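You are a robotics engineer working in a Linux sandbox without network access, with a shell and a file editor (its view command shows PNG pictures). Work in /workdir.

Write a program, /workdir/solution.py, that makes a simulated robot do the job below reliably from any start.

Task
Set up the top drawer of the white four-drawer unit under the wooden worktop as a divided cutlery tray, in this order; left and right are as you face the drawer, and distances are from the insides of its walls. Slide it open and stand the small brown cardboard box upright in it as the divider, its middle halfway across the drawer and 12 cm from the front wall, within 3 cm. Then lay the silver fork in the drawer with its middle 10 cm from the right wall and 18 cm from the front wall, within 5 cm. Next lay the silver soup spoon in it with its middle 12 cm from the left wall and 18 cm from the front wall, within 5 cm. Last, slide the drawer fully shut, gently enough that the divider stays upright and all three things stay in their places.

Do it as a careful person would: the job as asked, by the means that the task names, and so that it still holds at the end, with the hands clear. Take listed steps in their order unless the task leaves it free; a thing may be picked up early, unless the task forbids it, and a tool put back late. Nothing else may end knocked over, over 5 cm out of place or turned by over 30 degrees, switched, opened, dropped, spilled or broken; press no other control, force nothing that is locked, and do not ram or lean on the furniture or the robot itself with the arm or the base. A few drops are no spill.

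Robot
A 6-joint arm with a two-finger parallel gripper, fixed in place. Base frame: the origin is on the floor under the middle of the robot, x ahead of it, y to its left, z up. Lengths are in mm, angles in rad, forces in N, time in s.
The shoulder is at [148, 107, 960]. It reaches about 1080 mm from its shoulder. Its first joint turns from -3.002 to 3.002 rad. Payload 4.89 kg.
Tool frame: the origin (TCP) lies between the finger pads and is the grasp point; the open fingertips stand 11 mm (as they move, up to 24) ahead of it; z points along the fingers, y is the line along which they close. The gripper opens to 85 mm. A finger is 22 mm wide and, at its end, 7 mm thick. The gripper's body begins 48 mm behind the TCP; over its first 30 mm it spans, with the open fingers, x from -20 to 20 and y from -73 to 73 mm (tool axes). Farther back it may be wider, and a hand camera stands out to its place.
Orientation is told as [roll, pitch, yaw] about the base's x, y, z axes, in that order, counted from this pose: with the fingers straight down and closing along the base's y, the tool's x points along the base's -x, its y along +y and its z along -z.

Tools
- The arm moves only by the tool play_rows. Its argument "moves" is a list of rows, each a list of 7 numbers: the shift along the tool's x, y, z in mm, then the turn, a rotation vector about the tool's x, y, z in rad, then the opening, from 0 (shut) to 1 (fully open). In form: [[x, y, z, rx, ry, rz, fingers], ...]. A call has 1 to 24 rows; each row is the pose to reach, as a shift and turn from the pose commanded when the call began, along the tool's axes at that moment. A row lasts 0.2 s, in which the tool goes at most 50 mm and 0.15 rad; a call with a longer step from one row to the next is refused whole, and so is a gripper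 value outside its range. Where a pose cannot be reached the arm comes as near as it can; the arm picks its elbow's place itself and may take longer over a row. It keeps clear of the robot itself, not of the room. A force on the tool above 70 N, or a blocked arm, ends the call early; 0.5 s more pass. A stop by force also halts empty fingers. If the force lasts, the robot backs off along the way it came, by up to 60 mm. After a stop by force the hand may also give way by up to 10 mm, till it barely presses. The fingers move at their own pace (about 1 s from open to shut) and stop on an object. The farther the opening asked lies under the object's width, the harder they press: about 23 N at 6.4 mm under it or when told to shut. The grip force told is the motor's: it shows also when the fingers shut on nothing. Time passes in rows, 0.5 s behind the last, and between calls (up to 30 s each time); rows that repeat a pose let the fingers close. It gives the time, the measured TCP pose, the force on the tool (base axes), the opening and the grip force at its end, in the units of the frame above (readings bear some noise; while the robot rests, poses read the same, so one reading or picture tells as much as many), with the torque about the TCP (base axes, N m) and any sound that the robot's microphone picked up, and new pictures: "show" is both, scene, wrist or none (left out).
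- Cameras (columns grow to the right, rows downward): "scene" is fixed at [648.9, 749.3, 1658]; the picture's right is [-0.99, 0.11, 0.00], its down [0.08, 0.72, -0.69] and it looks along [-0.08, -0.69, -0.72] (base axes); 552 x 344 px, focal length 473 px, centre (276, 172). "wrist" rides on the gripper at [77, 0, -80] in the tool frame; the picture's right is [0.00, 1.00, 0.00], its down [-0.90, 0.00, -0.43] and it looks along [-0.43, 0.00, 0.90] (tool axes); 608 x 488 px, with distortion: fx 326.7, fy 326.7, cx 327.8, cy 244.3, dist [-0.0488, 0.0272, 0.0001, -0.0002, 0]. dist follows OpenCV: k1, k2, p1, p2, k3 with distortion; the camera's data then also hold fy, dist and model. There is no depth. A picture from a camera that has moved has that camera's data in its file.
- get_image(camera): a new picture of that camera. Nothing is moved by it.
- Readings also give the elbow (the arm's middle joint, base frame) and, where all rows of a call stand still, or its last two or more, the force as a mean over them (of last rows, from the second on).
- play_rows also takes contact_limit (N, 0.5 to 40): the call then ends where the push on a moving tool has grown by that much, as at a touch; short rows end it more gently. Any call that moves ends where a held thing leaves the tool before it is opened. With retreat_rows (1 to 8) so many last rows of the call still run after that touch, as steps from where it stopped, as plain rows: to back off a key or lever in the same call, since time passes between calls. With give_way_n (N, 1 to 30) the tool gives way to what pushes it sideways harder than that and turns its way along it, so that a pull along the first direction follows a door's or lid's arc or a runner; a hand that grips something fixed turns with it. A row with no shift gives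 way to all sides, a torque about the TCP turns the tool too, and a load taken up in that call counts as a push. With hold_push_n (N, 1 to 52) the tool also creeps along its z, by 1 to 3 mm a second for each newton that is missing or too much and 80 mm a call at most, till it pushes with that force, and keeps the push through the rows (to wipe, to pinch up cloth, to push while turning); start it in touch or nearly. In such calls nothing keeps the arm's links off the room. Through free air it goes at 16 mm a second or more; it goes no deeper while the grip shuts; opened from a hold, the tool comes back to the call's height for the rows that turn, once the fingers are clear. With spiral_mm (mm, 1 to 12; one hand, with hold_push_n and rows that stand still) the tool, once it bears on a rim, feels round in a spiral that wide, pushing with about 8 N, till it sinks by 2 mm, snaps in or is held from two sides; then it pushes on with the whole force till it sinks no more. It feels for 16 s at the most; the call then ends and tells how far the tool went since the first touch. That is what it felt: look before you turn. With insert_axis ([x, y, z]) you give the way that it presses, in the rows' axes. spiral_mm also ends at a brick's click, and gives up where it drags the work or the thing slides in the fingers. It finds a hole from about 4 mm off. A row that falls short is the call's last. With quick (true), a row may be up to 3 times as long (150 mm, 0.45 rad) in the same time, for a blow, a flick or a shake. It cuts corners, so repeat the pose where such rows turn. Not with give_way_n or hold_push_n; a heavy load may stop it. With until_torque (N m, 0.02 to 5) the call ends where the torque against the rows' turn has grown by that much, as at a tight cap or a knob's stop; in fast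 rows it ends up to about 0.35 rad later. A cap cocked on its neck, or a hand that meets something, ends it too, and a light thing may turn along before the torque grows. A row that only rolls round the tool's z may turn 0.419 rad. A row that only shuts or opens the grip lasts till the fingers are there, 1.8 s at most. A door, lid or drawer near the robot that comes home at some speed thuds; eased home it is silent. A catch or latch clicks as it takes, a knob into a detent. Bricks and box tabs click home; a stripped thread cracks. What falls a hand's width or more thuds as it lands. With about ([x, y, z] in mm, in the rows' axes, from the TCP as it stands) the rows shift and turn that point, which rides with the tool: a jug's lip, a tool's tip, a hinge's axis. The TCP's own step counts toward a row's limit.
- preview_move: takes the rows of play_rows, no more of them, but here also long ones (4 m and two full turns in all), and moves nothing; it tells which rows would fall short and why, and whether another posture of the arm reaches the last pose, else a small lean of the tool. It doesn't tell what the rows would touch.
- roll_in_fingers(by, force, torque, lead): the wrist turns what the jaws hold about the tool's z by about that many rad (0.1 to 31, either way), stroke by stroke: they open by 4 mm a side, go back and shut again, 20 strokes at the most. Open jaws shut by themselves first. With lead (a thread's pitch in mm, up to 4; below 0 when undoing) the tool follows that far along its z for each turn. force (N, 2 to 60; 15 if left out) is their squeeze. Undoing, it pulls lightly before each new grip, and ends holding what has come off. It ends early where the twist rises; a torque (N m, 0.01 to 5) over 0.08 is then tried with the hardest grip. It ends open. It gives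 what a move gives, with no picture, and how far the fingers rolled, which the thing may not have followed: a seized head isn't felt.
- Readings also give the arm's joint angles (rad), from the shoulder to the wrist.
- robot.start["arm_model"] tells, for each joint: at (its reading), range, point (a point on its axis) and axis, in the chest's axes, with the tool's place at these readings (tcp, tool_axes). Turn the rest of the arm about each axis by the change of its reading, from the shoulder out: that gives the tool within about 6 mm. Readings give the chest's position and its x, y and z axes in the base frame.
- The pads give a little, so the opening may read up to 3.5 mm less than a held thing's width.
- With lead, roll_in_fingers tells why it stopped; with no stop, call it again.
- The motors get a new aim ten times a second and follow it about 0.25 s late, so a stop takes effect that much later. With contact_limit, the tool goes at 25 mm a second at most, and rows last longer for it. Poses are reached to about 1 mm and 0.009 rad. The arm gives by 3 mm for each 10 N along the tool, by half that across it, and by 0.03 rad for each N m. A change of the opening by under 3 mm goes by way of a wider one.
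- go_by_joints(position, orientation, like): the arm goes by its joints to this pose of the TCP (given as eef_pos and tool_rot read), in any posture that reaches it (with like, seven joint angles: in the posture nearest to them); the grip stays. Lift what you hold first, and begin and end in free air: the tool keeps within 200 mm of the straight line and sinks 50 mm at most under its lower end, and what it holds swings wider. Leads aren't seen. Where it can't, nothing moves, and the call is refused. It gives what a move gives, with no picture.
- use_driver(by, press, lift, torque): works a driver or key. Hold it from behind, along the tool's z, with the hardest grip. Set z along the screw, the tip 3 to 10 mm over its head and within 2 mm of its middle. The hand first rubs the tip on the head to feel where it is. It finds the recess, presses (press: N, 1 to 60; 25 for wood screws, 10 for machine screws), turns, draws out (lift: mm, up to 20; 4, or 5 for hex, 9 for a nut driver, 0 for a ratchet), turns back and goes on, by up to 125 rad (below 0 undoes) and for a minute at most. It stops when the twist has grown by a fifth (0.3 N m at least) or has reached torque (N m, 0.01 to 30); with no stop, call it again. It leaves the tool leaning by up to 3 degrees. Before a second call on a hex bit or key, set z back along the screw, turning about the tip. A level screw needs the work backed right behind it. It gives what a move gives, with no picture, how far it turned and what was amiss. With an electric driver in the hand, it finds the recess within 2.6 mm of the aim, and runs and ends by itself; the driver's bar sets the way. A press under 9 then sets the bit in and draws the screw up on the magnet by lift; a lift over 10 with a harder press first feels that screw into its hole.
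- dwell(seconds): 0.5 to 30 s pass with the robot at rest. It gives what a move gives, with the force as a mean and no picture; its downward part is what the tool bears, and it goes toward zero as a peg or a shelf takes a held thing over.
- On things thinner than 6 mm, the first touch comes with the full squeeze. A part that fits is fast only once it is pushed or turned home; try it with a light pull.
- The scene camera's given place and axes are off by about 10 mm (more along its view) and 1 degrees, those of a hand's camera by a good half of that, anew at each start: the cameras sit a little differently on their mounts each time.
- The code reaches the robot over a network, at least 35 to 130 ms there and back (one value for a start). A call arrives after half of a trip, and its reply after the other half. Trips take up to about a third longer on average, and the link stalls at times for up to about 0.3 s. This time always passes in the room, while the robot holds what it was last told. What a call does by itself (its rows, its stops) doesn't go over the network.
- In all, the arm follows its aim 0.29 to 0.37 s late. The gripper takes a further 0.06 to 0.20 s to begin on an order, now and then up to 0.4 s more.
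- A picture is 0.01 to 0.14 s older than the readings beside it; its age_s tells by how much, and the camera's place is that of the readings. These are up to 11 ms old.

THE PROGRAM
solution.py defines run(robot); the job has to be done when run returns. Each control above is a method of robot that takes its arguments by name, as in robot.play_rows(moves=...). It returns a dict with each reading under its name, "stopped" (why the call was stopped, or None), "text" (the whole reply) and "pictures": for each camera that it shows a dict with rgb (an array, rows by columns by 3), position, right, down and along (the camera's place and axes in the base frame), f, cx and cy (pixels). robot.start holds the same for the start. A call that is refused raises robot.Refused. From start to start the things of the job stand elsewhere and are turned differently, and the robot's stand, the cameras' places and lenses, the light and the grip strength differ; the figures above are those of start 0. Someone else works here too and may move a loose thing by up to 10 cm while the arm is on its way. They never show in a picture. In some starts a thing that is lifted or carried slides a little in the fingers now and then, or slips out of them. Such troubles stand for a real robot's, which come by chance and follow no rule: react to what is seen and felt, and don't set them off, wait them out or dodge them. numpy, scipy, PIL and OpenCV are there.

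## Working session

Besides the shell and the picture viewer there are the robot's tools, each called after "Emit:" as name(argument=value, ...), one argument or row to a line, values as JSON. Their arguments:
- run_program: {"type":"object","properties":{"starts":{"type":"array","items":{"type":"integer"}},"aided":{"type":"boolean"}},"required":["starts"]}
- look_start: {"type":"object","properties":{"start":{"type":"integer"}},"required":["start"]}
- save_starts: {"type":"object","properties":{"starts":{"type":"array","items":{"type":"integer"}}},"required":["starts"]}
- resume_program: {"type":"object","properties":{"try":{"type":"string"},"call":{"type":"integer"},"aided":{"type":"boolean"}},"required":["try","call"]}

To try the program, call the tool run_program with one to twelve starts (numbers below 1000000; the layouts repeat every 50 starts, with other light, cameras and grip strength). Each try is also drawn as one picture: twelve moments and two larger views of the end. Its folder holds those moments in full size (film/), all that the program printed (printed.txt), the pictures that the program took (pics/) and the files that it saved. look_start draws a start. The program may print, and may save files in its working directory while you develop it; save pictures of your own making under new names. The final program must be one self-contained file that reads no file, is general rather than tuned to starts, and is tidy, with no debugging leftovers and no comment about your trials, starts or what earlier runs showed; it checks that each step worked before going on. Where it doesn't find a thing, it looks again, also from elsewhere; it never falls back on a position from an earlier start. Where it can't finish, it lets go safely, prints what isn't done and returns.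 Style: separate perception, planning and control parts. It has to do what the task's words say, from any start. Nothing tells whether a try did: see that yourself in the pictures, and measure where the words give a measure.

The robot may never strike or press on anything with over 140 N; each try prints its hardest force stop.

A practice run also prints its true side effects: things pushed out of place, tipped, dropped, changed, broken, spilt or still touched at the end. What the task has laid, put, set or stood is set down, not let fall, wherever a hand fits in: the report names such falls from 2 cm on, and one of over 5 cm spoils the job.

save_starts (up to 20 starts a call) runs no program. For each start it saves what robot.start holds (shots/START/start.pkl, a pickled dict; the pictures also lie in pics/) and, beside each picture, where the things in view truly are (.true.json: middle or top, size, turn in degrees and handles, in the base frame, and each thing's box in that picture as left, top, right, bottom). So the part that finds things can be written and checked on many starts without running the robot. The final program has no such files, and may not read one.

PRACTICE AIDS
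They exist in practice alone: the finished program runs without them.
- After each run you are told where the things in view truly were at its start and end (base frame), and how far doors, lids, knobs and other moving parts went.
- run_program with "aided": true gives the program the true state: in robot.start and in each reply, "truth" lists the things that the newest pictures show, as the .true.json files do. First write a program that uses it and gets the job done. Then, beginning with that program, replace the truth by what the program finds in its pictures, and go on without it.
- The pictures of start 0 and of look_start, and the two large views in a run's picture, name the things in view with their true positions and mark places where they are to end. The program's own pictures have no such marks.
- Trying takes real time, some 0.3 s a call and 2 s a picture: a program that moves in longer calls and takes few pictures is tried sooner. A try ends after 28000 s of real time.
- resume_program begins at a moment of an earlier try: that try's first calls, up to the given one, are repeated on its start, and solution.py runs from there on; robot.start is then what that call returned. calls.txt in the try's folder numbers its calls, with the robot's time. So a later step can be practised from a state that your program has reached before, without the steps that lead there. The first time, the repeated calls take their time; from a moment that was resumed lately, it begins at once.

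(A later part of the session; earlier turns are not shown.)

```bash
cd /workdir && cat src/a_head.py src/e_plan.py
```

```text
"""Set up the top drawer as a divided cutlery tray.

Lengths are in mm, angles in rad unless a name says degrees. Places are given in the kitchen frame, which is found
from the pictures: its origin is on the floor under the middle of the shut drawer's handle, x points into the
furniture, y to the left as one faces it, z up.
"""
from contextlib import suppress
from dataclasses import dataclass, field, replace
from itertools import combinations, product

import cv2
import numpy as np
from scipy.optimize import least_squares
from scipy.spatial.transform import Rotation

# ----------------------------------------------------------------------------------------------------------------
# Sizes of the furniture, the things and the hand
# ----------------------------------------------------------------------------------------------------------------

WORKTOP_Z, WORKTOP_THICKNESS, WORKTOP_EDGE_X, WORKTOP_END_Y, WORKTOP_DEPTH = 910.0, 40.0, -2.0, 288.0, 620.0
SINK_X, SINK_Y, SINK_WIDTH, KETTLE_X, KETTLE_Y = 90.0, -380.0, 520.0, 330.0, 10.0
HANDLE_Z, HANDLE_LENGTH, HANDLE_THICKNESS = 796.0, 220.0, 12.0
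PANEL_X, PANEL_THICKNESS, PANEL_TOP_Z, PANEL_WIDTH = 47.3, 18.0, 866.0, 532.0
FRONT_WALL_X, INNER_WIDTH, WALL_THICKNESS, RIM_Z, FLOOR_Z = 67.5, 446.0, 12.0, 837.0, 760.0

HANDOVER_PULL, WORKING_PULL, FULL_PULL, DRAWER_APPROACH, DRAWER_PLAY = 135.0, 370.0, 460.0, 60.0, 32.0
HOVER, LIFT, OVERVIEW_Z, STEEPEST_LEAN = 100.0, 45.0, WORKTOP_Z + 350, np.radians(55)

FULL_OPENING, FINGER_WIDTH, FINGER_THICKNESS = 85.0, 22.0, 7.0
CAMERA_PLACE, CAMERA_TILT = np.array([77.0, 0.0, -80.0]), 0.446
FINGERS_DOWN = np.diag([-1.0, 1.0, -1.0])

X, Y, UP = np.eye(3)

# Looks at the worktop: the spot looked at, the viewing direction and the roll of the wrist.
SURVEY = [(130, -170, (0.1, 0.35, -1), 0.0), (90, 90, (0, 0, -1), 1.6), (110, -40, (0.5, 0, -1), -0.3),
          (150, -130, (0, -0.3, -1), -1.6), (90, 120, (0.3, 0.3, -1), 0.6), (90, 0, (0, 0, -1), -2.4),
          (60, -100, (0.3, -0.3, -1), 2.2)]


@dataclass(frozen=True)
class Kind:
    """One of the things to put away: its size, and its place counted from the front wall and the drawer's middle."""
    name: str
    size: tuple
    from_front: float
    to_left: float
    tolerance: float


BOX = Kind("box", (88.0, 24.0, 72.0), 120.0, 0.0, 30.0)
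FORK = Kind("fork", (195.0, 25.0, 22.0), 180.0, 100.0 - INNER_WIDTH / 2, 50.0)
SPOON = Kind("spoon", (177.0, 45.0, 18.0), 180.0, INNER_WIDTH / 2 - 120.0, 50.0)
KINDS, NECK_WIDTH = (BOX, FORK, SPOON), 9.0


class Trouble(Exception):
    """A step could not be done."""


# ----------------------------------------------------------------------------------------------------------------
# Geometry
# ----------------------------------------------------------------------------------------------------------------

def length(vectors):
    return np.linalg.norm(vectors, axis=-1)


def unit(vectors):
    return vectors / length(vectors)[..., None]


def flat(vectors):
    return np.asarray(vectors, float) * [1, 1, 0]


def bearing(vectors):
    return np.arctan2(vectors[..., 1], vectors[..., 0])


def wrap(angle, period=2 * np.pi):
    return (angle + period / 2) % period - period / 2


def turn(vectors):
    return Rotation.from_rotvec(vectors).as_matrix()


def about(axis, angles):
    return turn(np.multiply.outer(angles, axis))


def turn_vector(matrices):
    return Rotation.from_matrix(matrices).as_rotvec()


def inverse(matrices):
    return np.swapaxes(matrices, -1, -2)


def apply(matrices, vectors):
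    return np.einsum("...ij,...j->...i", matrices, vectors)


def choices(*values):
    """Every combination of the values, as one array for each."""
    return np.array(list(product(*values)), float).T


def both_ways(*degrees):
    return np.radians([0, *degrees, *(-np.array(degrees))])


def grid(first, second, step):
    """The points of a map: two (direction, from, to) spans, sampled at the given step."""
    (a, *span_a), (b, *span_b) = first, second
    return np.arange(*span_a, step)[:, None, None] * a + np.arange(*span_b, step)[None, :, None] * b


class Frame:
    """A level frame, placed in the robot's base frame."""

    def __init__(self, origin=np.zeros(3), angle=0.0):
        self.origin, self.angle, self.axes = origin, angle, about(UP, angle)

    def local(self, points):
        return (np.asarray(points) - self.origin) @ self.axes

    def agrees_with(self, other):
        return length(self.origin - other.origin) < 120 and abs(wrap(self.angle - other.angle)) < 0.15

    def moved(self, shift, angle=0.0):
        return Frame(self.origin + self.axes @ shift, self.angle + angle)


@dataclass
class Block:
    """A cuboid; its axes are the columns of a matrix."""
    centre: np.ndarray
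    size: np.ndarray
    axes: np.ndarray = field(default_factory=lambda: np.eye(3))

    @classmethod
    def spanning(cls, *spans):
        return cls(np.mean(spans, 1), np.ptp(spans, axis=1))

    def distance(self, points):
        return length(np.maximum(np.abs((points - self.centre) @ self.axes) - self.size / 2, 0))

    def corners(self):
        return self.centre + (choices(*[(-0.5, 0.5)] * 3).T * self.size) @ self.axes.T


@dataclass
class Thing:
    """A thing as it lies. Its axes run along its length (towards a piece of cutlery's head), width and height."""
    kind: Kind
    centre: np.ndarray
    axes: np.ndarray
    sure: bool = True   # of which way up it is

    @property
    def height(self):
        return np.abs(self.axes[2]) @ self.kind.size

    @property
    def level(self):
        return self.centre[2] - self.height / 2

    @property
    def on_end(self):
        return abs(self.axes[2, 0]) > 0.5

    @property
    def lengthwise(self):
        """The longer of its level axes."""
        return self.axes[:, 2 if self.on_end else 0]

    @property
    def bearing(self):
        return bearing(self.lengthwise)

    @property
    def width(self):
        """How wide it is between the fingers."""
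        if self.kind is BOX:
            return np.abs(np.cross(UP, self.lengthwise) @ self.axes) @ self.kind.size
        return NECK_WIDTH

    def twins(self):
        """The four poses in which a box fills the same space."""
        return [replace(self, axes=self.axes @ turn(np.pi * axis)) for axis in (0 * X, X, Y, UP)]

    def gap_to(self, other):
        """How far it lies from another sighting of it, with a degree of turn counted as a mm."""
        angle = wrap(self.bearing - other.bearing, np.pi)
        return max(length(self.centre - other.centre), abs(np.degrees(angle)))

    def blocks(self, margin=0.0):
        """Its rough shape, grown sideways by a margin."""
        size, grown = np.array(self.kind.size), 2 * margin * (np.abs(self.axes[2]) < 0.5)
        if self.kind is BOX:
            return [Block(self.centre, size + grown, self.axes)]
        return [Block(self.centre, np.array([size[0], NECK_WIDTH, size[2]]) + grown, self.axes),
                Block(self.centre + self.axes[:, 0] * size[0] * 0.34, size * [0.32, 1, 1] + grown, self.axes)]


# ----------------------------------------------------------------------------------------------------------------
# Planning: models of the arm and the kitchen
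# ----------------------------------------------------------------------------------------------------------------

class Arm:
    """The arm's kinematics and rough shape in a frame, with its stand and the scene camera. Poses come in batches."""

    def __init__(self, start, frame):
        model = start["arm_model"]
        chest, origin = frame.axes.T @ np.transpose(start["chest axes"]), frame.local(start["chest position"])
        used = length(model["axis"]) > 0.5
        self.rest = np.array(model["at"])[used]
        self.lowest, self.highest = (np.array(model["range"])[used] + [0.15, -0.15]).T
        self.points = np.array(model["point"])[used] @ chest.T + origin
        self.axes = unit(np.array(model["axis"])[used] @ chest.T)
        self.tcp, self.tool = chest @ model["tcp"] + origin, chest @ np.transpose(model["tool_axes"])
        self.shoulder = self.points[0]
        self.stand = [Block(origin + chest @ [30, -40, -560], np.array([280, 350, 800]), chest),
                      Block(origin + chest @ [-85, -160, 300], np.array([140, 140, 1000]), chest),
                      Block(self.shoulder - 20 * UP, np.full(3, 280), chest),
                      Block(frame.local(start["pictures"]["scene"]["position"]), np.full(3, 120))]

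    def forward(self, joints):
        """The tool's position and orientation, and the joints' points and axes."""
        rot, shift, points, axes = np.tile(np.eye(3), (len(joints), 1, 1)), 0, [], []
        for point, axis, angles in zip(self.points, self.axes, (joints - self.rest).T):
            points.append(rot @ point + shift)
            axes.append(rot @ axis)
            rot = rot @ about(axis, angles)
            shift = points[-1] - rot @ point
        return rot @ self.tcp + shift, rot @ self.tool, np.stack(points, 1), np.stack(axes, 1)

    def solve(self, pos, rot):
        """Joint angles with the elbow up that give these poses, and which poses are reached."""
        joints = np.tile([0, 0.3, 1.3, 1.6, np.pi / 2, 0], (len(pos), 1))
        joints[:, 0] = wrap(self.rest[0] + bearing(pos - self.shoulder) - bearing(self.tcp - self.shoulder))
        joints[:, 5] = turn_vector(inverse(self.forward(joints)[1]) @ rot)[:, 2]
        for _ in range(18):
            pos_now, rot_now, points, axes = self.forward(joints)
            error = np.c_[(pos - pos_now) / 300, turn_vector(rot @ inverse(rot_now))]
            effect = np.concatenate([np.cross(axes, pos_now[:, None] - points) / 300, axes], 2)
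            step = np.linalg.solve(effect @ inverse(effect) + 1e-3 * np.eye(6), effect @ error[..., None])[..., 0]
            joints += step / np.maximum(1, np.abs(step).max(1, keepdims=True) / 0.5)
            joints[:, :5] = np.clip(joints[:, :5], self.lowest[:5], self.highest[:5])
        joints[:, 5] = wrap(joints[:, 5])
        return joints, (length(error) < 2e-3) & (np.abs(joints[:, 5]) < self.highest[5])

    def comfortable(self, joints):
        """The joint angles kept within their ranges, with neither elbow nor wrist straight or folded."""
        joints = np.clip(joints, self.lowest, self.highest)
        joints[:, [2, 4]] = np.clip(joints[:, [2, 4]], 0.5, np.pi - 0.6)
        return joints

    def balls(self, joints, opening, load=()):
        """Centres and radii of balls that cover the arm and the hand, and a load of balls in the tool's frame."""
        pos, rot, points, _ = self.forward(joints)
        hand = [(0, 0, -78, 42), (0, 0, -120, 48), (0, 0, -180, 50), (0, 0, -242, 62), (-48, 0, -112, 22),
                (77, 12, -88, 16), (77, -12, -88, 16), (58, 0, -112, 24), *load]
        half, tip = np.full(len(joints), opening / 2), finger_reach(opening)
        for side in (1, -1):
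            hand += [(6, side * (half + 4), tip - 5, 5), (-6, side * (half + 4), tip - 5, 5),
                     (0, side * (half + 12), tip - 30, 13), (0, side * (half + 16), -42, 17),
                     (0, side * (half / 4 + 46), -68, 18)]
        hand = np.stack([np.stack(np.broadcast_arrays(half, *ball)[1:], -1) for ball in hand], 1)
        elbow, wrist = points[:, 2], points[:, 3]
        arm = np.stack([elbow + (wrist - elbow) * share for share in (0, 0.3, 0.55, 0.8, 1)] + [points[:, 4]], 1)
        return (np.concatenate([pos[:, None] + hand[..., :3] @ inverse(rot), arm], 1),
                np.r_[hand[0, :, 3], 80, 55, 55, 60, 80, 80])


@dataclass
class Kitchen:
    """What is known of the kitchen: how far the drawer is pulled out, and where the things were last seen."""
    pulled: float = 0.0
    things: dict = field(default_factory=dict)
    surveyed: bool = False

    def furniture(self):
        inner, outer, front = INNER_WIDTH / 2, PANEL_WIDTH / 2, PANEL_X - PANEL_THICKNESS / 2
        out, run, wall = self.pulled, (-1500, WORKTOP_END_Y), inner + WALL_THICKNESS
        spans = {
            "worktop": [(WORKTOP_EDGE_X - 3, 650), run, (WORKTOP_Z - WORKTOP_THICKNESS, WORKTOP_Z)],
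            "cupboards": [(front, 650), run, (0, WORKTOP_Z)],
            "other handles": [(-10, front), run, (0, FLOOR_Z - 20)],
            "back of the worktop": [(520, 650), run, (0, 1400)],
            "kettle's corner": [(KETTLE_X, 650), (KETTLE_Y, WORKTOP_END_Y), (0, 1150)],
            "side table": [(-350, 650), (WORKTOP_END_Y + 70, 1500), (0, WORKTOP_Z)],
            "things on the side table": [(200, 650), (WORKTOP_END_Y + 70, 1500), (0, 1200)],
            "handle": [(-6 - out, 6 - out), (-HANDLE_LENGTH / 2, HANDLE_LENGTH / 2), (HANDLE_Z - 6, HANDLE_Z + 6)],
            "front panel": [(front - out, front + PANEL_THICKNESS - out), (-outer, outer), (720, PANEL_TOP_Z)],
            "front wall": [(front - out, FRONT_WALL_X + 3 - out), (-wall, wall), (FLOOR_Z, RIM_Z)],
            "left wall": [(front - out, front), (inner - 3, wall), (FLOOR_Z, RIM_Z)],
            "right wall": [(front - out, front), (-wall, 3 - inner), (FLOOR_Z, RIM_Z)],
            "drawer floor": [(front - out, front), (-wall, wall), (720, FLOOR_Z)]}
        return [Block.spanning(*span) for span in spans.values()]

    def obstacles(self, margin=0.0, without=None):
        loose = [block for kind, thing in self.things.items() if kind is not without for block in thing.blocks(margin)]
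        if not self.surveyed:
            loose.append(Block.spanning((WORKTOP_EDGE_X, 650), (-1500, 400), (WORKTOP_Z, WORKTOP_Z + max(BOX.size))))
        return self.furniture() + loose

    def slide_to(self, pulled):
        """Note that the drawer has slid, with what is in it."""
        for thing in self.things.values():
            if thing.level < PANEL_TOP_Z:
                thing.centre = thing.centre + (self.pulled - pulled) * X
        self.pulled = pulled

    def goal(self, kind):
        """The thing as it is to end, lengthwise from front to back."""
        return Thing(kind, np.array([FRONT_WALL_X + kind.from_front - self.pulled, kind.to_left,
                                     FLOOR_Z + kind.size[2] / 2]), np.eye(3))

    def in_place(self, thing):
        """Whether a thing is the right way up and well within its tolerance."""
        miss = length(thing.centre - self.goal(thing.kind).centre)
        return thing.axes[2, 2] > 0.9 and miss < 0.6 * thing.kind.tolerance


# ----------------------------------------------------------------------------------------------------------------
# Planning: moves
# ----------------------------------------------------------------------------------------------------------------

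@dataclass
class Grip:
    """One pose of the tool at a thing, or a batch of them."""
    pos: np.ndarray
    rot: np.ndarray
    width: np.ndarray         # of the thing between the fingers
    opening: np.ndarray       # of the fingers, as they come and go
    way: np.ndarray           # the hand's step for each mm of height, as it comes and goes
    held_centre: np.ndarray   # the thing's pose in the tool's frame, once the fingers are shut
    held_axes: np.ndarray
    cost: np.ndarray

    def __getitem__(self, index):
        return Grip(*(part[index] for part in vars(self).values()))

    def above(self, height):
        return self.pos + self.way * height

    def moved_to(self, thing):
        """The same grip when the held thing has been lowered into another pose."""
        rot = thing.axes @ inverse(self.held_axes)
        return replace(self, pos=thing.centre - apply(rot, self.held_centre), rot=rot, way=0 * self.way + UP,
                       opening=np.minimum(self.width + 24, FULL_OPENING))

    def load(self, kind):
        """Balls in the tool's frame that cover the held thing."""
        room = np.maximum(np.array(kind.size) / 2 - 12, 0)
        inside = np.unique(choices(np.linspace(-1, 1, 5), (-1, 1), (-1, 1)).T * room, axis=0)
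        return [(*(self.held_centre + self.held_axes @ point), 14) for point in inside]


def fingertip_depth(rot, opening):
    """How far the lowest corner of a fingertip lies under the TCP."""
    slope = np.abs(rot[..., 2, :])
    return slope[..., 0] * FINGER_WIDTH / 2 + slope[..., 1] * (opening / 2 + FINGER_THICKNESS) \
        + slope[..., 2] * finger_reach(opening)


def way_out(rot):
    """The step for each mm of height of a hand that rises and draws back along its fingers."""
    way = UP - rot[..., 2]
    return way / way[..., 2:]


def possible_grips(thing):
    """Ways to take hold of a thing, the plainest first.

    The hand may be pitched about the line along which it closes. It may also be skewed or rolled against the
    thing, which then turns into line as the fingers shut.
    """
    along, width, is_box = thing.lengthwise, thing.width, thing.kind is BOX
    shift, pitch, skew, roll, side, margin, depth = choices(
        (0, 16, -16), both_ways(10, 20, 30, 38, 44, 49), both_ways(15) if is_box else both_ways(12, 24, 36, 48, 60),
        both_ways(10, 20, 30) if is_box else [0], (0, np.pi), (17, 8), (26, 17) if is_box else [0])
    in_line = about(UP, thing.bearing + side) @ FINGERS_DOWN @ about(Y, pitch)
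    mismatch = about(UP, skew) @ about(along, roll)
    pivot, rot = flat(thing.centre) + np.outer(shift, along) + thing.level * UP, mismatch @ in_line
    if is_box:
        pivot[:, 2] += np.maximum(thing.height - depth, fingertip_depth(rot, width) + 3)
        reach = np.zeros_like(pivot)
    else:
        pad = np.outer(np.sin(2 * pitch), -X) * FINGER_WIDTH / 2 + finger_reach(0) * UP
        reach = flat(apply(in_line, pad)) - np.outer(fingertip_depth(in_line, 0), UP)
    opening = (width + 2 * margin + FINGER_WIDTH * np.abs(np.sin(skew)) + 40 * np.abs(np.sin(roll))) / np.cos(skew)
    cost = np.degrees(np.abs(pitch) + 1.5 * np.abs(skew) + 1.3 * np.abs(roll)) + np.abs(shift) - 3 * margin - depth
    return Grip(pivot - apply(mismatch, reach), rot, np.full(len(rot), width), np.minimum(opening, FULL_OPENING),
                way_out(rot), apply(inverse(in_line), thing.centre - pivot + reach), inverse(in_line) @ thing.axes,
                cost)[np.argsort(cost)]


class Planner:
    """Chooses poses that the arm reaches without touching anything."""

    def __init__(self, arm, kitchen):
        self.arm, self.kitchen, self.failed_grips, self.dice = arm, kitchen, [], np.random.default_rng(0)

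    def clearances(self, joints, opening, blocks, load=()):
        """For each set of joint angles, how far each of the arm's balls is from each obstacle."""
        centres, radii = self.arm.balls(joints, opening, load)
        return np.concatenate([block.distance(centres) - radii for block in blocks + self.arm.stand], axis=1)

    def possible(self, pos, rot, opening, blocks, clearance=-0.5):
        joints, reached = self.arm.solve(pos, rot)
        return reached & (self.clearances(joints, opening, blocks).min(1) > clearance)

    def approachable(self, grips, heights, blocks):
        """Which of the grips can be come to through these heights above them."""
        good = grips.rot[:, 2, 2] < -np.cos(STEEPEST_LEAN)
        for height in heights:
            if good.any():
                some = grips[good]
                good[good] = self.possible(some.above(height), some.rot, some.opening, blocks)
        return good

    def detours(self, ends):
        """Joint angles to pass on the way between two: none, then over the top, then ever wider at random."""
        yield []
        pos, rot = self.arm.forward(ends)[:2]
        for rise, back in sorted(product((0, 20, 45, 90, 130, 180, 260), (0, 50, 120, -50)), key=np.linalg.norm)[1:]:
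            vias, reached = self.arm.solve(pos + rise * UP - back * unit(flat(pos - self.arm.shoulder)), rot)
            yield vias[reached]
        for spread in np.linspace(0.1, 0.6, 1500):
            vias = ends[0] + np.outer(np.sort(self.dice.random(2)), ends[1] - ends[0])
            yield self.arm.comfortable(vias + self.dice.normal(0, spread, 6) * [1, 1, 1, 1, 0.3, 0.3])

    def route(self, joints, pos, rot, opening, load=()):
        """Poses that lead from these joint angles to a pose, round the obstacles where need be."""
        goal, reached = self.arm.solve(pos[None], rot[None])
        if not reached[0]:
            raise Trouble("a pose is out of reach")
        ends, blocks = np.r_[[joints], goal], self.kitchen.obstacles()
        needed = np.minimum(self.clearances(ends, opening, blocks, load).min(0), 24) - 4
        for vias in self.detours(ends):
            corners = [joints, *vias, goal[0]]
            path = np.concatenate([np.linspace(a, b, 2 + int(np.abs(b - a).max() / 0.01))
                                   for a, b in zip(corners, corners[1:])])
            if all((self.clearances(poses, opening, blocks, load) > needed).all() for poses in (path[::15], path)):
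                return list(zip(*self.arm.forward(path)[:2]))[1:-1] + [(pos, rot)]
        raise Trouble("there is no free way for the arm")

    def viewpoint(self, joints, target, distance, direction, roll=None):
        """A pose from which the hand camera sees the target, as nearly as may be in this direction."""
        slant, azimuth, spin, scale = choices(np.radians(np.arange(1, 80, 12)), *[np.arange(12) * np.pi / 6] * 2,
                                              (1, 0.8))
        camera = about(UP, azimuth) @ about(Y, -slant) @ FINGERS_DOWN @ about(UP, spin)
        rot = camera @ about(Y, CAMERA_TILT)
        pos = target - camera[..., 2] * distance * scale[:, None] - rot @ CAMERA_PLACE
        options, reached = self.arm.solve(pos, rot)
        cost = np.arccos(np.clip(camera[..., 2] @ unit(direction), -1, 1)) + (1 - scale) \
            + 0.06 * length(options - joints) + 0.15 * np.abs(options[:, 4] - np.pi / 2)
        if roll is not None:
            cost += 0.3 * np.abs(options[:, 5] - roll)
        cost[~reached | (self.clearances(options, FULL_OPENING, self.kitchen.obstacles()).min(1) < 50)] = np.inf
        if np.isinf(cost.min()):
            raise Trouble("there is no place to look from")
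        return pos[cost.argmin()], rot[cost.argmin()]

    def longest_pull(self):
        """How far the drawer can come out and stay clear of the robot's stand."""
        front = grid((Y, -PANEL_WIDTH / 2, PANEL_WIDTH / 2 + 1), (UP, 720, PANEL_TOP_Z), 19.0)
        pulls = np.arange(FULL_PULL, WORKING_PULL, -10)
        return next((pulled for pulled in pulls
                     if min(block.distance(front - pulled * X).min() for block in self.arm.stand) > 20), WORKING_PULL)

    def drawer_stroke(self, goal):
        """The grip, on the handle or else on the front panel's edge, that slides the drawer farthest towards a goal.

        Gives the tool's pose, the width that it holds, and the pull that it gets to. Where the handle can't be drawn
        all the way, it is left as soon as the panel's edge is out from under the worktop.
        """
        lean, swivel, side, across = choices(np.radians([70, 62, 80, 0]), both_ways(15, 30), (1, -1), (0, 1, -1))
        on_handle = lean > 0
        rot = about(Y, -lean) @ about(UP, side * np.pi / 2) @ FINGERS_DOWN @ about(Y, swivel)
        shut = np.where(on_handle[:, None], HANDLE_Z * UP + np.outer(across, 30 * Y),
                        [PANEL_X, 0, PANEL_TOP_Z - 4] + np.outer(across, 70 * Y))
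        width = np.where(on_handle, HANDLE_THICKNESS, PANEL_THICKNESS)
        pulls = np.linspace(self.kitchen.pulled, goal, 13)
        going, farthest = np.ones(len(rot), bool), np.zeros(len(rot), int)
        for step, pulled in enumerate(pulls):
            blocks, pos = Kitchen(pulled).furniture(), shut - pulled * X
            going &= self.possible(pos, rot, width + DRAWER_PLAY, blocks, 3)
            free = going & self.possible(pos - DRAWER_APPROACH * rot[..., 2], rot, width + DRAWER_PLAY, blocks, 3)
            going &= free | (step > 0)
            farthest[free] = step
        best = np.argmax(farthest + on_handle - np.abs(swivel) - 0.2 * np.abs(across))
        if farthest[best] == 0:
            raise Trouble("the drawer is out of reach")
        pulled = pulls[farthest[best]]
        if on_handle[best] and pulls[0] + 20 < HANDOVER_PULL < pulled < goal:
            pulled = HANDOVER_PULL
        return shut[best] - pulls[0] * X, rot[best], width[best], pulled

    def transfer(self, joints, thing, goals):
        """The plainest way to take a thing and set it down as one of the goals: (pick, place, goal), or None."""
        grips, plans = possible_grips(thing), []
        for failed in self.failed_grips:
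            grips = grips[(length(grips.pos - failed.pos) > 25) | (length(grips.rot - failed.rot).max(1) > 0.15)]
        for first in range(0, len(grips.pos), 200):
            picks = grips[first:first + 200]
            picks = picks[self.approachable(picks, (0, HOVER / 2, HOVER), self.kitchen.obstacles(4))]
            for rank, goal in enumerate(goals):
                blocks = self.kitchen.obstacles(4, without=thing.kind) + goal.blocks()
                top = WORKTOP_Z + LIFT - goal.level
                good = picks[self.approachable(picks.moved_to(goal), (0, top, top / 3, top * 2 / 3), blocks)]
                if len(good.pos):
                    taking, leaving = (self.arm.solve(grip.pos, grip.rot)[0] for grip in (good, good.moved_to(goal)))
                    cost = good.cost + 8 * length(leaving - taking) + 2 * length(taking - joints) + rank
                    plans.append((cost.min(), good[cost.argmin()], goal))
            if plans:
                _, pick, goal = min(plans, key=lambda plan: plan[0])
                return pick, pick.moved_to(goal), goal
        return None

    def effort(self, thing):
        """How hard a thing is to get at: far from the arm, crosswise to it, or on its end with its top turned away."""
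        out = flat(thing.centre - self.arm.shoulder)
        facing = unit(out) @ thing.lengthwise
        return length(out) + 100 * (facing if thing.on_end else -abs(facing))

    def free_places(self, kind, poses):
        """Free places on the worktop for a thing in one of these rest poses, the handiest first."""
        others = [block for other in self.kitchen.things.values() if other.kind is not kind for block in other.blocks()]
        places = []
        for pose, x, y, angle in product(poses, range(80, 200, 25), range(-280, 160, 40), np.arange(12) * np.pi / 6):
            place = Thing(kind, np.array([x, y, WORKTOP_Z + np.abs(pose[2]) @ kind.size / 2]), about(UP, angle) @ pose)
            line = place.centre + np.outer(np.linspace(-0.5, 0.5, 9), place.lengthwise) * kind.size[0]
            if line[:, 0].min() > WORKTOP_EDGE_X + 45 and line[:, 1].min() > SINK_Y + 45 \
                    and all(block.distance(line).min() > 45 + place.width / 2 for block in others):
                places.append(place)
        return sorted((place for place in places if self.effort(place) > 350), key=self.effort)

    def stages(self, thing):
        """Lists of poses to bring a thing into, from its place in the drawer to mere steps on the way there.

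        A box that lies flat or upside down is first set on its end, and from there upright.
        """
        kind, goal, pose = thing.kind, self.kitchen.goal(thing.kind), about(UP, -thing.bearing) @ thing.axes
        yield [goal, replace(goal, axes=about(UP, np.pi))]
        if thing.on_end:
            yield self.free_places(kind, [np.eye(3)])[:16]
        elif pose[2, 2] < 0.5:
            yield self.free_places(kind, about(Y, [np.pi / 2, -np.pi / 2]))[:32]
        yield [place for place in self.free_places(kind, [pose])
               if thing.level < PANEL_TOP_Z or self.effort(place) < self.effort(thing) - 20][:16]

    def next_move(self, joints, thing):
        """How to bring a thing to its place, or else a step nearer to that: (pick, place, goal), or None."""
        return next(filter(None, (self.transfer(joints, thing, goals) for goals in self.stages(thing))), None)

    def carrying_poses(self, thing, pick, place, goal):
        """Poses by which a lifted thing gets over its goal: low, and with the worktop or the drawer under it."""
        level = max(thing.level, goal.level) + LIFT
        start, end = pick.above(level - thing.level), place.above(level - goal.level)
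        vias = [start] if goal.level > thing.level + LIFT else []
        crossing = np.interp(WORKTOP_EDGE_X, [end[0], start[0]], [end[1], start[1]])
        behind_drawer = start + (np.clip(start[1], -130, 130) - start[1]) * Y
        if end[0] < WORKTOP_EDGE_X < start[0] and abs(crossing) > 150 \
                and self.possible(behind_drawer[None], pick.rot[None], 0.0, self.kitchen.obstacles())[0]:
            vias.append(behind_drawer)
        return [(via, pick.rot) for via in vias] + [(end, place.rot)]
```

```bash
cd /workdir && cat src/f_hand.py src/g_job.py
```

```text
# ----------------------------------------------------------------------------------------------------------------
# Control: the hand
# ----------------------------------------------------------------------------------------------------------------

class Hand:
    """Moves the tool, works the fingers and takes pictures. Poses are given in its frame."""

    def __init__(self, robot):
        self.robot, self.reading, self.frame = robot, robot.start, Frame()
        self.opening = FULL_OPENING

    def pose_in(self, frame):
        rot = Rotation.from_euler("xyz", self.reading["tool_rot"]).as_matrix() @ FINGERS_DOWN
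        return frame.local(self.reading["eef_pos"]), frame.axes.T @ rot

    @property
    def pos(self):
        return self.pose_in(self.frame)[0]

    @property
    def rot(self):
        return self.pose_in(self.frame)[1]

    @property
    def joints(self):
        return np.array(self.reading["joint angles"])[length(self.robot.start["arm_model"]["axis"]) > 0.5]

    @property
    def width(self):
        return self.reading["grip_width"]

    def picture(self, camera):
        return self.robot.get_image(camera=camera)["pictures"][camera]

    def shot(self):
        return Shot(self.picture("wrist"), *self.pose_in(Frame()), self.width)

    def play(self, poses, **options):
        """Go through the poses, a row for each. Tells why the robot stopped early, if it did."""
        for first in range(0, len(poses), 24):
            start, axes = self.pos, self.rot
            rows = [np.r_[(pos - start) @ axes, turn_vector(axes.T @ rot), self.opening / FULL_OPENING].tolist()
                    for pos, rot in poses[first:first + 24]]
            try:
                self.reading = self.robot.play_rows(moves=rows, **options)
            except self.robot.Refused as refusal:
                raise Trouble(f"a move was refused ({refusal})") from None
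            if self.reading["stopped"]:
                return self.reading["stopped"]
        return None

    def follow(self, path, step=35.0):
        """Go along a path of closely set poses, by about so many mm a row, and check that its end is reached."""
        places, axes = (np.array(part) for part in zip((self.pos, self.rot), *path))
        turns = length(turn_vector(inverse(axes[:-1]) @ axes[1:]))
        way = np.cumsum(np.maximum(length(np.diff(places, axis=0)) / step, turns / 0.11))
        marks = np.searchsorted(way, np.linspace(0, way[-1], int(way[-1]) + 2)[1:-1])
        stopped = self.play([path[mark] for mark in marks] + path[-1:])
        if stopped:
            raise Trouble(f"a move was cut short ({stopped})")
        if length(self.pos - places[-1]) > 10 or length(turn_vector(self.rot.T @ axes[-1])) > 0.06:
            raise Trouble("the arm fell short of a pose")

    def straight(self, pos, rot=None, count=200):
        start, axes, shares = self.pos, self.rot, np.arange(1, count + 1) / count
        swing = np.zeros(3) if rot is None else turn_vector(axes.T @ rot)
        return [(start + (pos - start) * share, axes @ turn(swing * share)) for share in shares]

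    def line(self, pos, rot=None, step=25.0):
        self.follow(self.straight(pos, rot), step)

    def feel(self, pos, rot=None, force=3.0, step=5.0):
        """Go slowly towards a pose, till something is touched. Tells whether something was."""
        count = int(length(pos - self.pos) / step) + 1
        return self.play(self.straight(pos, rot, count), contact_limit=force) is not None

    def grip(self, opening):
        self.opening = float(opening)
        self.play([(self.pos, self.rot)])


# ----------------------------------------------------------------------------------------------------------------
# Control: the job
# ----------------------------------------------------------------------------------------------------------------

class Job:
    """The steps of the job. Each checks that it worked, and raises Trouble where it can't be done."""

    def __init__(self, robot):
        self.start, self.hand, self.kitchen = robot.start, Hand(robot), Kitchen()
        self.mount, self.planner = np.zeros(6), None
        self.laid, self.setbacks, self.confirmed = (), 0, None

    def use_frame(self, frame):
        self.hand.frame, self.planner = frame, Planner(Arm(self.start, frame), self.kitchen)

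    def travel(self, pos, rot, load=()):
        path = self.planner.route(self.hand.joints, pos, rot, max(self.hand.width, self.hand.opening), load)
        self.hand.follow(path, 22.0 if load else 35.0)

    def face(self, target, distance, direction, roll=None):
        self.hand.opening = FULL_OPENING
        self.travel(*self.planner.viewpoint(self.hand.joints, np.array(target), distance, np.array(direction), roll))

    def shots_from(self, looks):
        """A shot for each of these looks in turn; those that the arm can't take up are passed over."""
        for look in looks:
            try:
                self.face(*look)
            except Trouble:
                continue
            yield self.hand.shot()

    def view_of(self, shot):
        return shot.view(self.hand.frame, self.mount)

    def notice(self, shot, half_hidden=None):
        """Note the things that a shot shows, and give them."""
        seen = find_things(self.view_of(shot), self.kitchen, half_hidden)
        self.kitchen.things.update(seen)
        return seen

    # Looking round

    def look_round(self):
        self.find_furniture()
        shots = self.survey()
        self.find_drawer()
        seen = {kind for shot in shots for kind in self.notice(shot)}
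        self.find([kind for kind in KINDS if kind not in seen])
        self.kitchen.surveyed = True

    def find_furniture(self):
        """Find the worktop from afar, and have the hand camera confirm it from high above before coming closer."""
        base, views = Frame(), []
        for side in (0.3 * X, 0.6 * X + 0.4 * Y, 0.6 * X - 0.4 * Y, 0 * X):
            self.hand.line(self.hand.pos + np.clip(OVERVIEW_Z - self.hand.pos[2], 0, 100) * UP)
            views += [View(self.hand.picture("scene"), base), self.hand.shot().view(base)]
            guess = find_worktop(views)
            if guess:
                self.use_frame(guess)
                for shot in self.shots_from([([100, -50, WORKTOP_Z], 650, side - UP)]):
                    frame = find_worktop([shot.view(base)])
                    if frame and frame.agrees_with(guess):
                        return self.use_frame(frame)
        raise Trouble("the worktop wasn't found")

    def survey(self):
        """Look at the worktop from several sides, to true up the hand camera and the frame. Gives the shots."""
        shots, rough = [], self.hand.frame
        for shot in self.shots_from(([x, y, WORKTOP_Z], 340, *aim) for x, y, *aim in SURVEY):
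            shots.append(shot)
            mount = calibrate_mount(shots, rough) if len(shots) >= 4 else None
            frame = None if mount is None else square_to_edge([each.view(rough, mount) for each in shots], rough)
            if frame:
                self.mount = mount
                self.use_frame(frame)
                return shots
        raise Trouble("the worktop couldn't be measured")

    def find_drawer(self):
        for shot in self.shots_from((HANDLE_Z * UP, distance, X - slope * UP)
                                    for distance, slope in ((280, 0.45), (350, 0.6), (330, 0.3), (420, 0.8))):
            middle = find_drawer_front(self.view_of(shot))
            if middle is not None:
                return self.use_frame(self.hand.frame.moved(middle * Y))
        raise Trouble("the drawer wasn't found")

    def find(self, kinds):
        """See these things afresh. One that isn't found may lie far back in the drawer, so that is pulled out more."""
        missing = list(kinds)
        while missing:
            seen = self.search(missing[0])
            if not seen and self.kitchen.pulled:
                self.shift_drawer()
                seen = self.search(missing[0])
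            if not seen:
                raise Trouble(f"the {missing[0].name} wasn't found")
            missing = [kind for kind in missing if kind not in seen]
        self.inspect_box()

    def inspect_box(self):
        """Look at the box's broad faces for as long as it isn't plain which way up it is."""
        box = self.kitchen.things[BOX]
        shots = self.shots_from((box.centre, distance, side * (flat(box.axes[:, 1]) + 0.3 * box.lengthwise) - UP)
                                for distance in (260, 340) for side in (0.9, -0.9))
        while not self.kitchen.things[BOX].sure and (shot := next(shots, None)):
            self.notice(shot)

    def search(self, kind):
        """Look for a thing where it should be, then over the drawer and the worktop, from one side after another.

        Gives all that the first picture with it shows, or None.
        """
        last, looks = self.kitchen.things.get(kind), []
        spots = [(150, -190, WORKTOP_Z), (300, -250, WORKTOP_Z), (150, 80, WORKTOP_Z)]
        if self.kitchen.pulled:
            spots.insert(0, (FRONT_WALL_X + 190 - self.kitchen.pulled, 0, FLOOR_Z))
        for side in np.roll([0 * X, 0.5 * X, 0.5 * Y, -0.5 * Y], -max(self.setbacks - 1, 0), axis=0):
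            looks += [(last.centre, 280, side - UP)] if last else []
            looks += [(spot, 360, side - UP) for spot in spots]
        for count, shot in enumerate(self.shots_from(looks)):
            seen = self.notice(shot, half_hidden=kind if count >= 5 else None)
            if kind in seen:
                return seen
        return None

    # The drawer

    def open_drawer(self):
        for _ in range(2):
            self.slide_drawer(WORKING_PULL)
            self.look_into_drawer()
            if abs(self.kitchen.pulled - WORKING_PULL) < 12:
                return
        raise Trouble("the drawer didn't stay open")

    def shift_drawer(self):
        """Pull the drawer out as far as it can be, or else bring it back from there."""
        with suppress(Trouble):
            self.slide_drawer(self.planner.longest_pull() if self.kitchen.pulled < WORKING_PULL + 15 else WORKING_PULL)
        self.look_into_drawer()

    def shut_drawer(self):
        """Check the things' places against the drawer as it now stands, slide it home and take the hand away."""
        self.look_into_drawer()
        self.put_away(SPOON)
        self.slide_drawer(0.0)
        self.face(HANDLE_Z * UP, 280, X - 0.45 * UP)

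    def look_into_drawer(self):
        """Measure how far the drawer is out. A measure that differs from what was felt has to be seen twice."""
        middle, measures = [FRONT_WALL_X - 60 - self.kitchen.pulled / 2, 0, FLOOR_Z], [self.kitchen.pulled]
        for shot in self.shots_from((middle, distance, slope * X - UP, roll) for distance, slope, roll in
                                    ((450, 0.1, None), (500, 0.0, 1.6), (500, 0.3, -1.6), (520, 0.3, 0.0))):
            pulled = measure_pull(self.view_of(shot), self.kitchen.pulled)
            if pulled is None:
                continue
            if any(abs(pulled - other) < 10 for other in measures):
                self.kitchen.pulled = pulled
                return
            measures.append(pulled)
        raise Trouble("the open drawer wasn't seen")

    def slide_drawer(self, goal):
        """Slide the drawer to a pull, stroke by stroke. After a stroke that went wrong, look at it afresh."""
        for _ in range(6):
            grip = self.planner.drawer_stroke(goal)
            try:
                self.stroke(*grip)
                if abs(self.kitchen.pulled - goal) < 8:
                    return
            except Trouble as trouble:
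                print(f"The drawer needs another go: {trouble}.")
                look = self.look_into_drawer if self.kitchen.pulled > HANDOVER_PULL - 20 else self.find_drawer
                look()
        raise Trouble("the drawer didn't go all the way")

    def stroke(self, pos, rot, width, pulled):
        """Take hold of the drawer, slide it to a pull and let go of it."""
        hand, back = self.hand, -DRAWER_APPROACH * rot[:, 2]
        hand.opening = width + DRAWER_PLAY
        self.travel(pos + back, rot)
        try:
            if hand.feel(pos, rot):
                raise Trouble("something is in the way of the fingers")
            hand.grip(0)
            if abs(hand.width - width) > 4:
                raise Trouble("the fingers didn't get hold of it")
            self.draw(pulled)
            if abs(hand.width - width) > 4:
                raise Trouble("it slipped from the fingers")
        finally:
            hand.grip(width + DRAWER_PLAY)
            hand.line(hand.pos + back, step=12)

    def draw(self, pulled):
        """Move the held drawer to a pull; the last of the way home goes by feel."""
        hand, home = self.hand, self.hand.pos + self.kitchen.pulled * X
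        try:
            hand.line(home - max(pulled, 20) * X, step=12)
            if pulled == 0 and not hand.feel(home + 15 * X, force=9, step=2):
                raise Trouble("its stop wasn't felt")
        finally:
            self.kitchen.slide_to(max(0.0, home[0] - hand.pos[0]))

    # The things

    def put_away(self, last):
        """Work on the first thing that is astray, till all up to this one have been set down in their places."""
        things, self.setbacks = self.kitchen.things, 0
        for _ in range(16):
            astray = [kind for kind in KINDS[:KINDS.index(last) + 1]
                      if kind not in self.laid or not self.kitchen.in_place(things[kind])]
            if not astray:
                return
            self.have_a_go(things[astray[0]])
        raise Trouble(f"the {astray[0].name} couldn't be brought to its place")

    def have_a_go(self, thing):
        """Move a thing, then look where it went and whether those before it are still in their places."""
        kind = thing.kind
        self.laid = KINDS[:KINDS.index(kind)]
        try:
            self.move(thing)
            self.laid += (kind,)
        except Trouble as trouble:
            print(f"The {kind.name} needs another go: {trouble}.")
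            self.setbacks += 1
            self.let_go()
        self.find([kind, *self.laid])
        self.confirmed = kind if self.kitchen.things[kind].gap_to(thing) < 8 else None
        if not self.confirmed:
            self.planner.failed_grips.clear()

    def move(self, thing):
        plan = self.planner.next_move(self.hand.joints, thing)
        if plan is None:
            self.planner.failed_grips.clear()
            self.shift_drawer()
            raise Trouble("there was no way to take hold of it")
        pick, place, goal = plan
        self.planner.failed_grips.append(pick)
        self.hand.opening = pick.opening
        self.travel(pick.above(HOVER), pick.rot)
        self.take(thing, pick, wary=self.confirmed is not thing.kind)
        self.carry(thing, pick, place, goal)
        self.set_down(place, replace(goal, sure=thing.sure))

    def take(self, thing, pick, wary):
        """Come down on a thing and grip it. If wary, see before and after coming down that it is still there."""
        hand = self.hand
        for height in (HOVER, 0 if thing.kind is BOX else 8):
            if hand.feel(pick.above(height), pick.rot):
                raise Trouble("the hand met something on its way down")
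            if wary and has_moved(self.view_of(hand.shot()), thing, self.kitchen):
                raise Trouble("it is no longer where it was")
        if thing.kind is not BOX:
            growth = fingertip_depth(pick.rot, 0) - fingertip_depth(pick.rot, pick.opening)
            hand.feel(pick.pos - (growth + 6) * UP, pick.rot, force=2.5, step=2)
            height = hand.pos[2] + growth + 1
            if height > pick.pos[2] + 6:
                raise Trouble("the fingers came down on something")
            hand.line(flat(pick.pos) + height * UP, pick.rot)
        hand.grip(0)
        self.check_held(pick)

    def check_held(self, grip):
        """Check the fingers' opening. Cutlery may also be held by the flat of its neck, which is thin."""
        if not (1.0 if grip.width == NECK_WIDTH else grip.width - 5) < self.hand.width < grip.width + 5:
            raise Trouble("it isn't properly in the fingers")

    def carry(self, thing, pick, place, goal):
        """Lift the held thing and bring it over its goal."""
        self.hand.line(pick.above(LIFT), step=10)
        self.check_held(pick)
        del self.kitchen.things[thing.kind]
        try:
            for pos, rot in self.planner.carrying_poses(thing, pick, place, goal):
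                self.travel(pos, rot, pick.load(thing.kind))
                self.check_held(pick)
        finally:
            self.kitchen.things[thing.kind] = thing

    def set_down(self, place, goal):
        """Lower the held thing till it rests, and let go of it."""
        hand, self.kitchen.things[goal.kind] = self.hand, goal
        if not hand.feel(place.above(10), place.rot):
            hand.feel(place.pos - 12 * UP, place.rot, force=2.5, step=2)
        self.check_held(place)
        if hand.pos[2] > place.pos[2] + 4:
            hand.feel(place.pos - 12 * UP, place.rot, force=7, step=2)
        if hand.pos[2] > place.pos[2] + 18:
            raise Trouble("it came to rest too high")
        hand.grip(place.opening)
        hand.line(place.above(HOVER), step=15)

    def let_go(self):
        """Set down whatever may still be in the fingers, and lift the hand clear."""
        hand = self.hand
        if hand.opening == 0 and hand.width > 0.6:
            hand.feel(flat(hand.pos) + FLOOR_Z * UP, force=4)
        if hand.opening == 0:
            hand.grip(min(hand.width + 24, FULL_OPENING))
        if hand.pos[2] < WORKTOP_Z + HOVER:
            hand.feel(hand.pos + 60 * way_out(hand.rot), force=8)


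def run(robot):
    job = Job(robot)
    steps = [("finding the drawer and the things", job.look_round),
             ("opening the drawer", job.open_drawer),
             ("standing the box in it", lambda: job.put_away(BOX)),
             ("laying the fork in it", lambda: job.put_away(FORK)),
             ("laying the spoon in it", lambda: job.put_away(SPOON)),
             ("shutting the drawer", job.shut_drawer)]
    for done, (_, step) in enumerate(steps):
        try:
            step()
        except Trouble as trouble:
            with suppress(Trouble):
                job.let_go()
            print(f"Stopped: {trouble}. Not done: {', '.join(name for name, _ in steps[done:])}.")
            return
    print("The cutlery tray is set up and the drawer is shut.")
```

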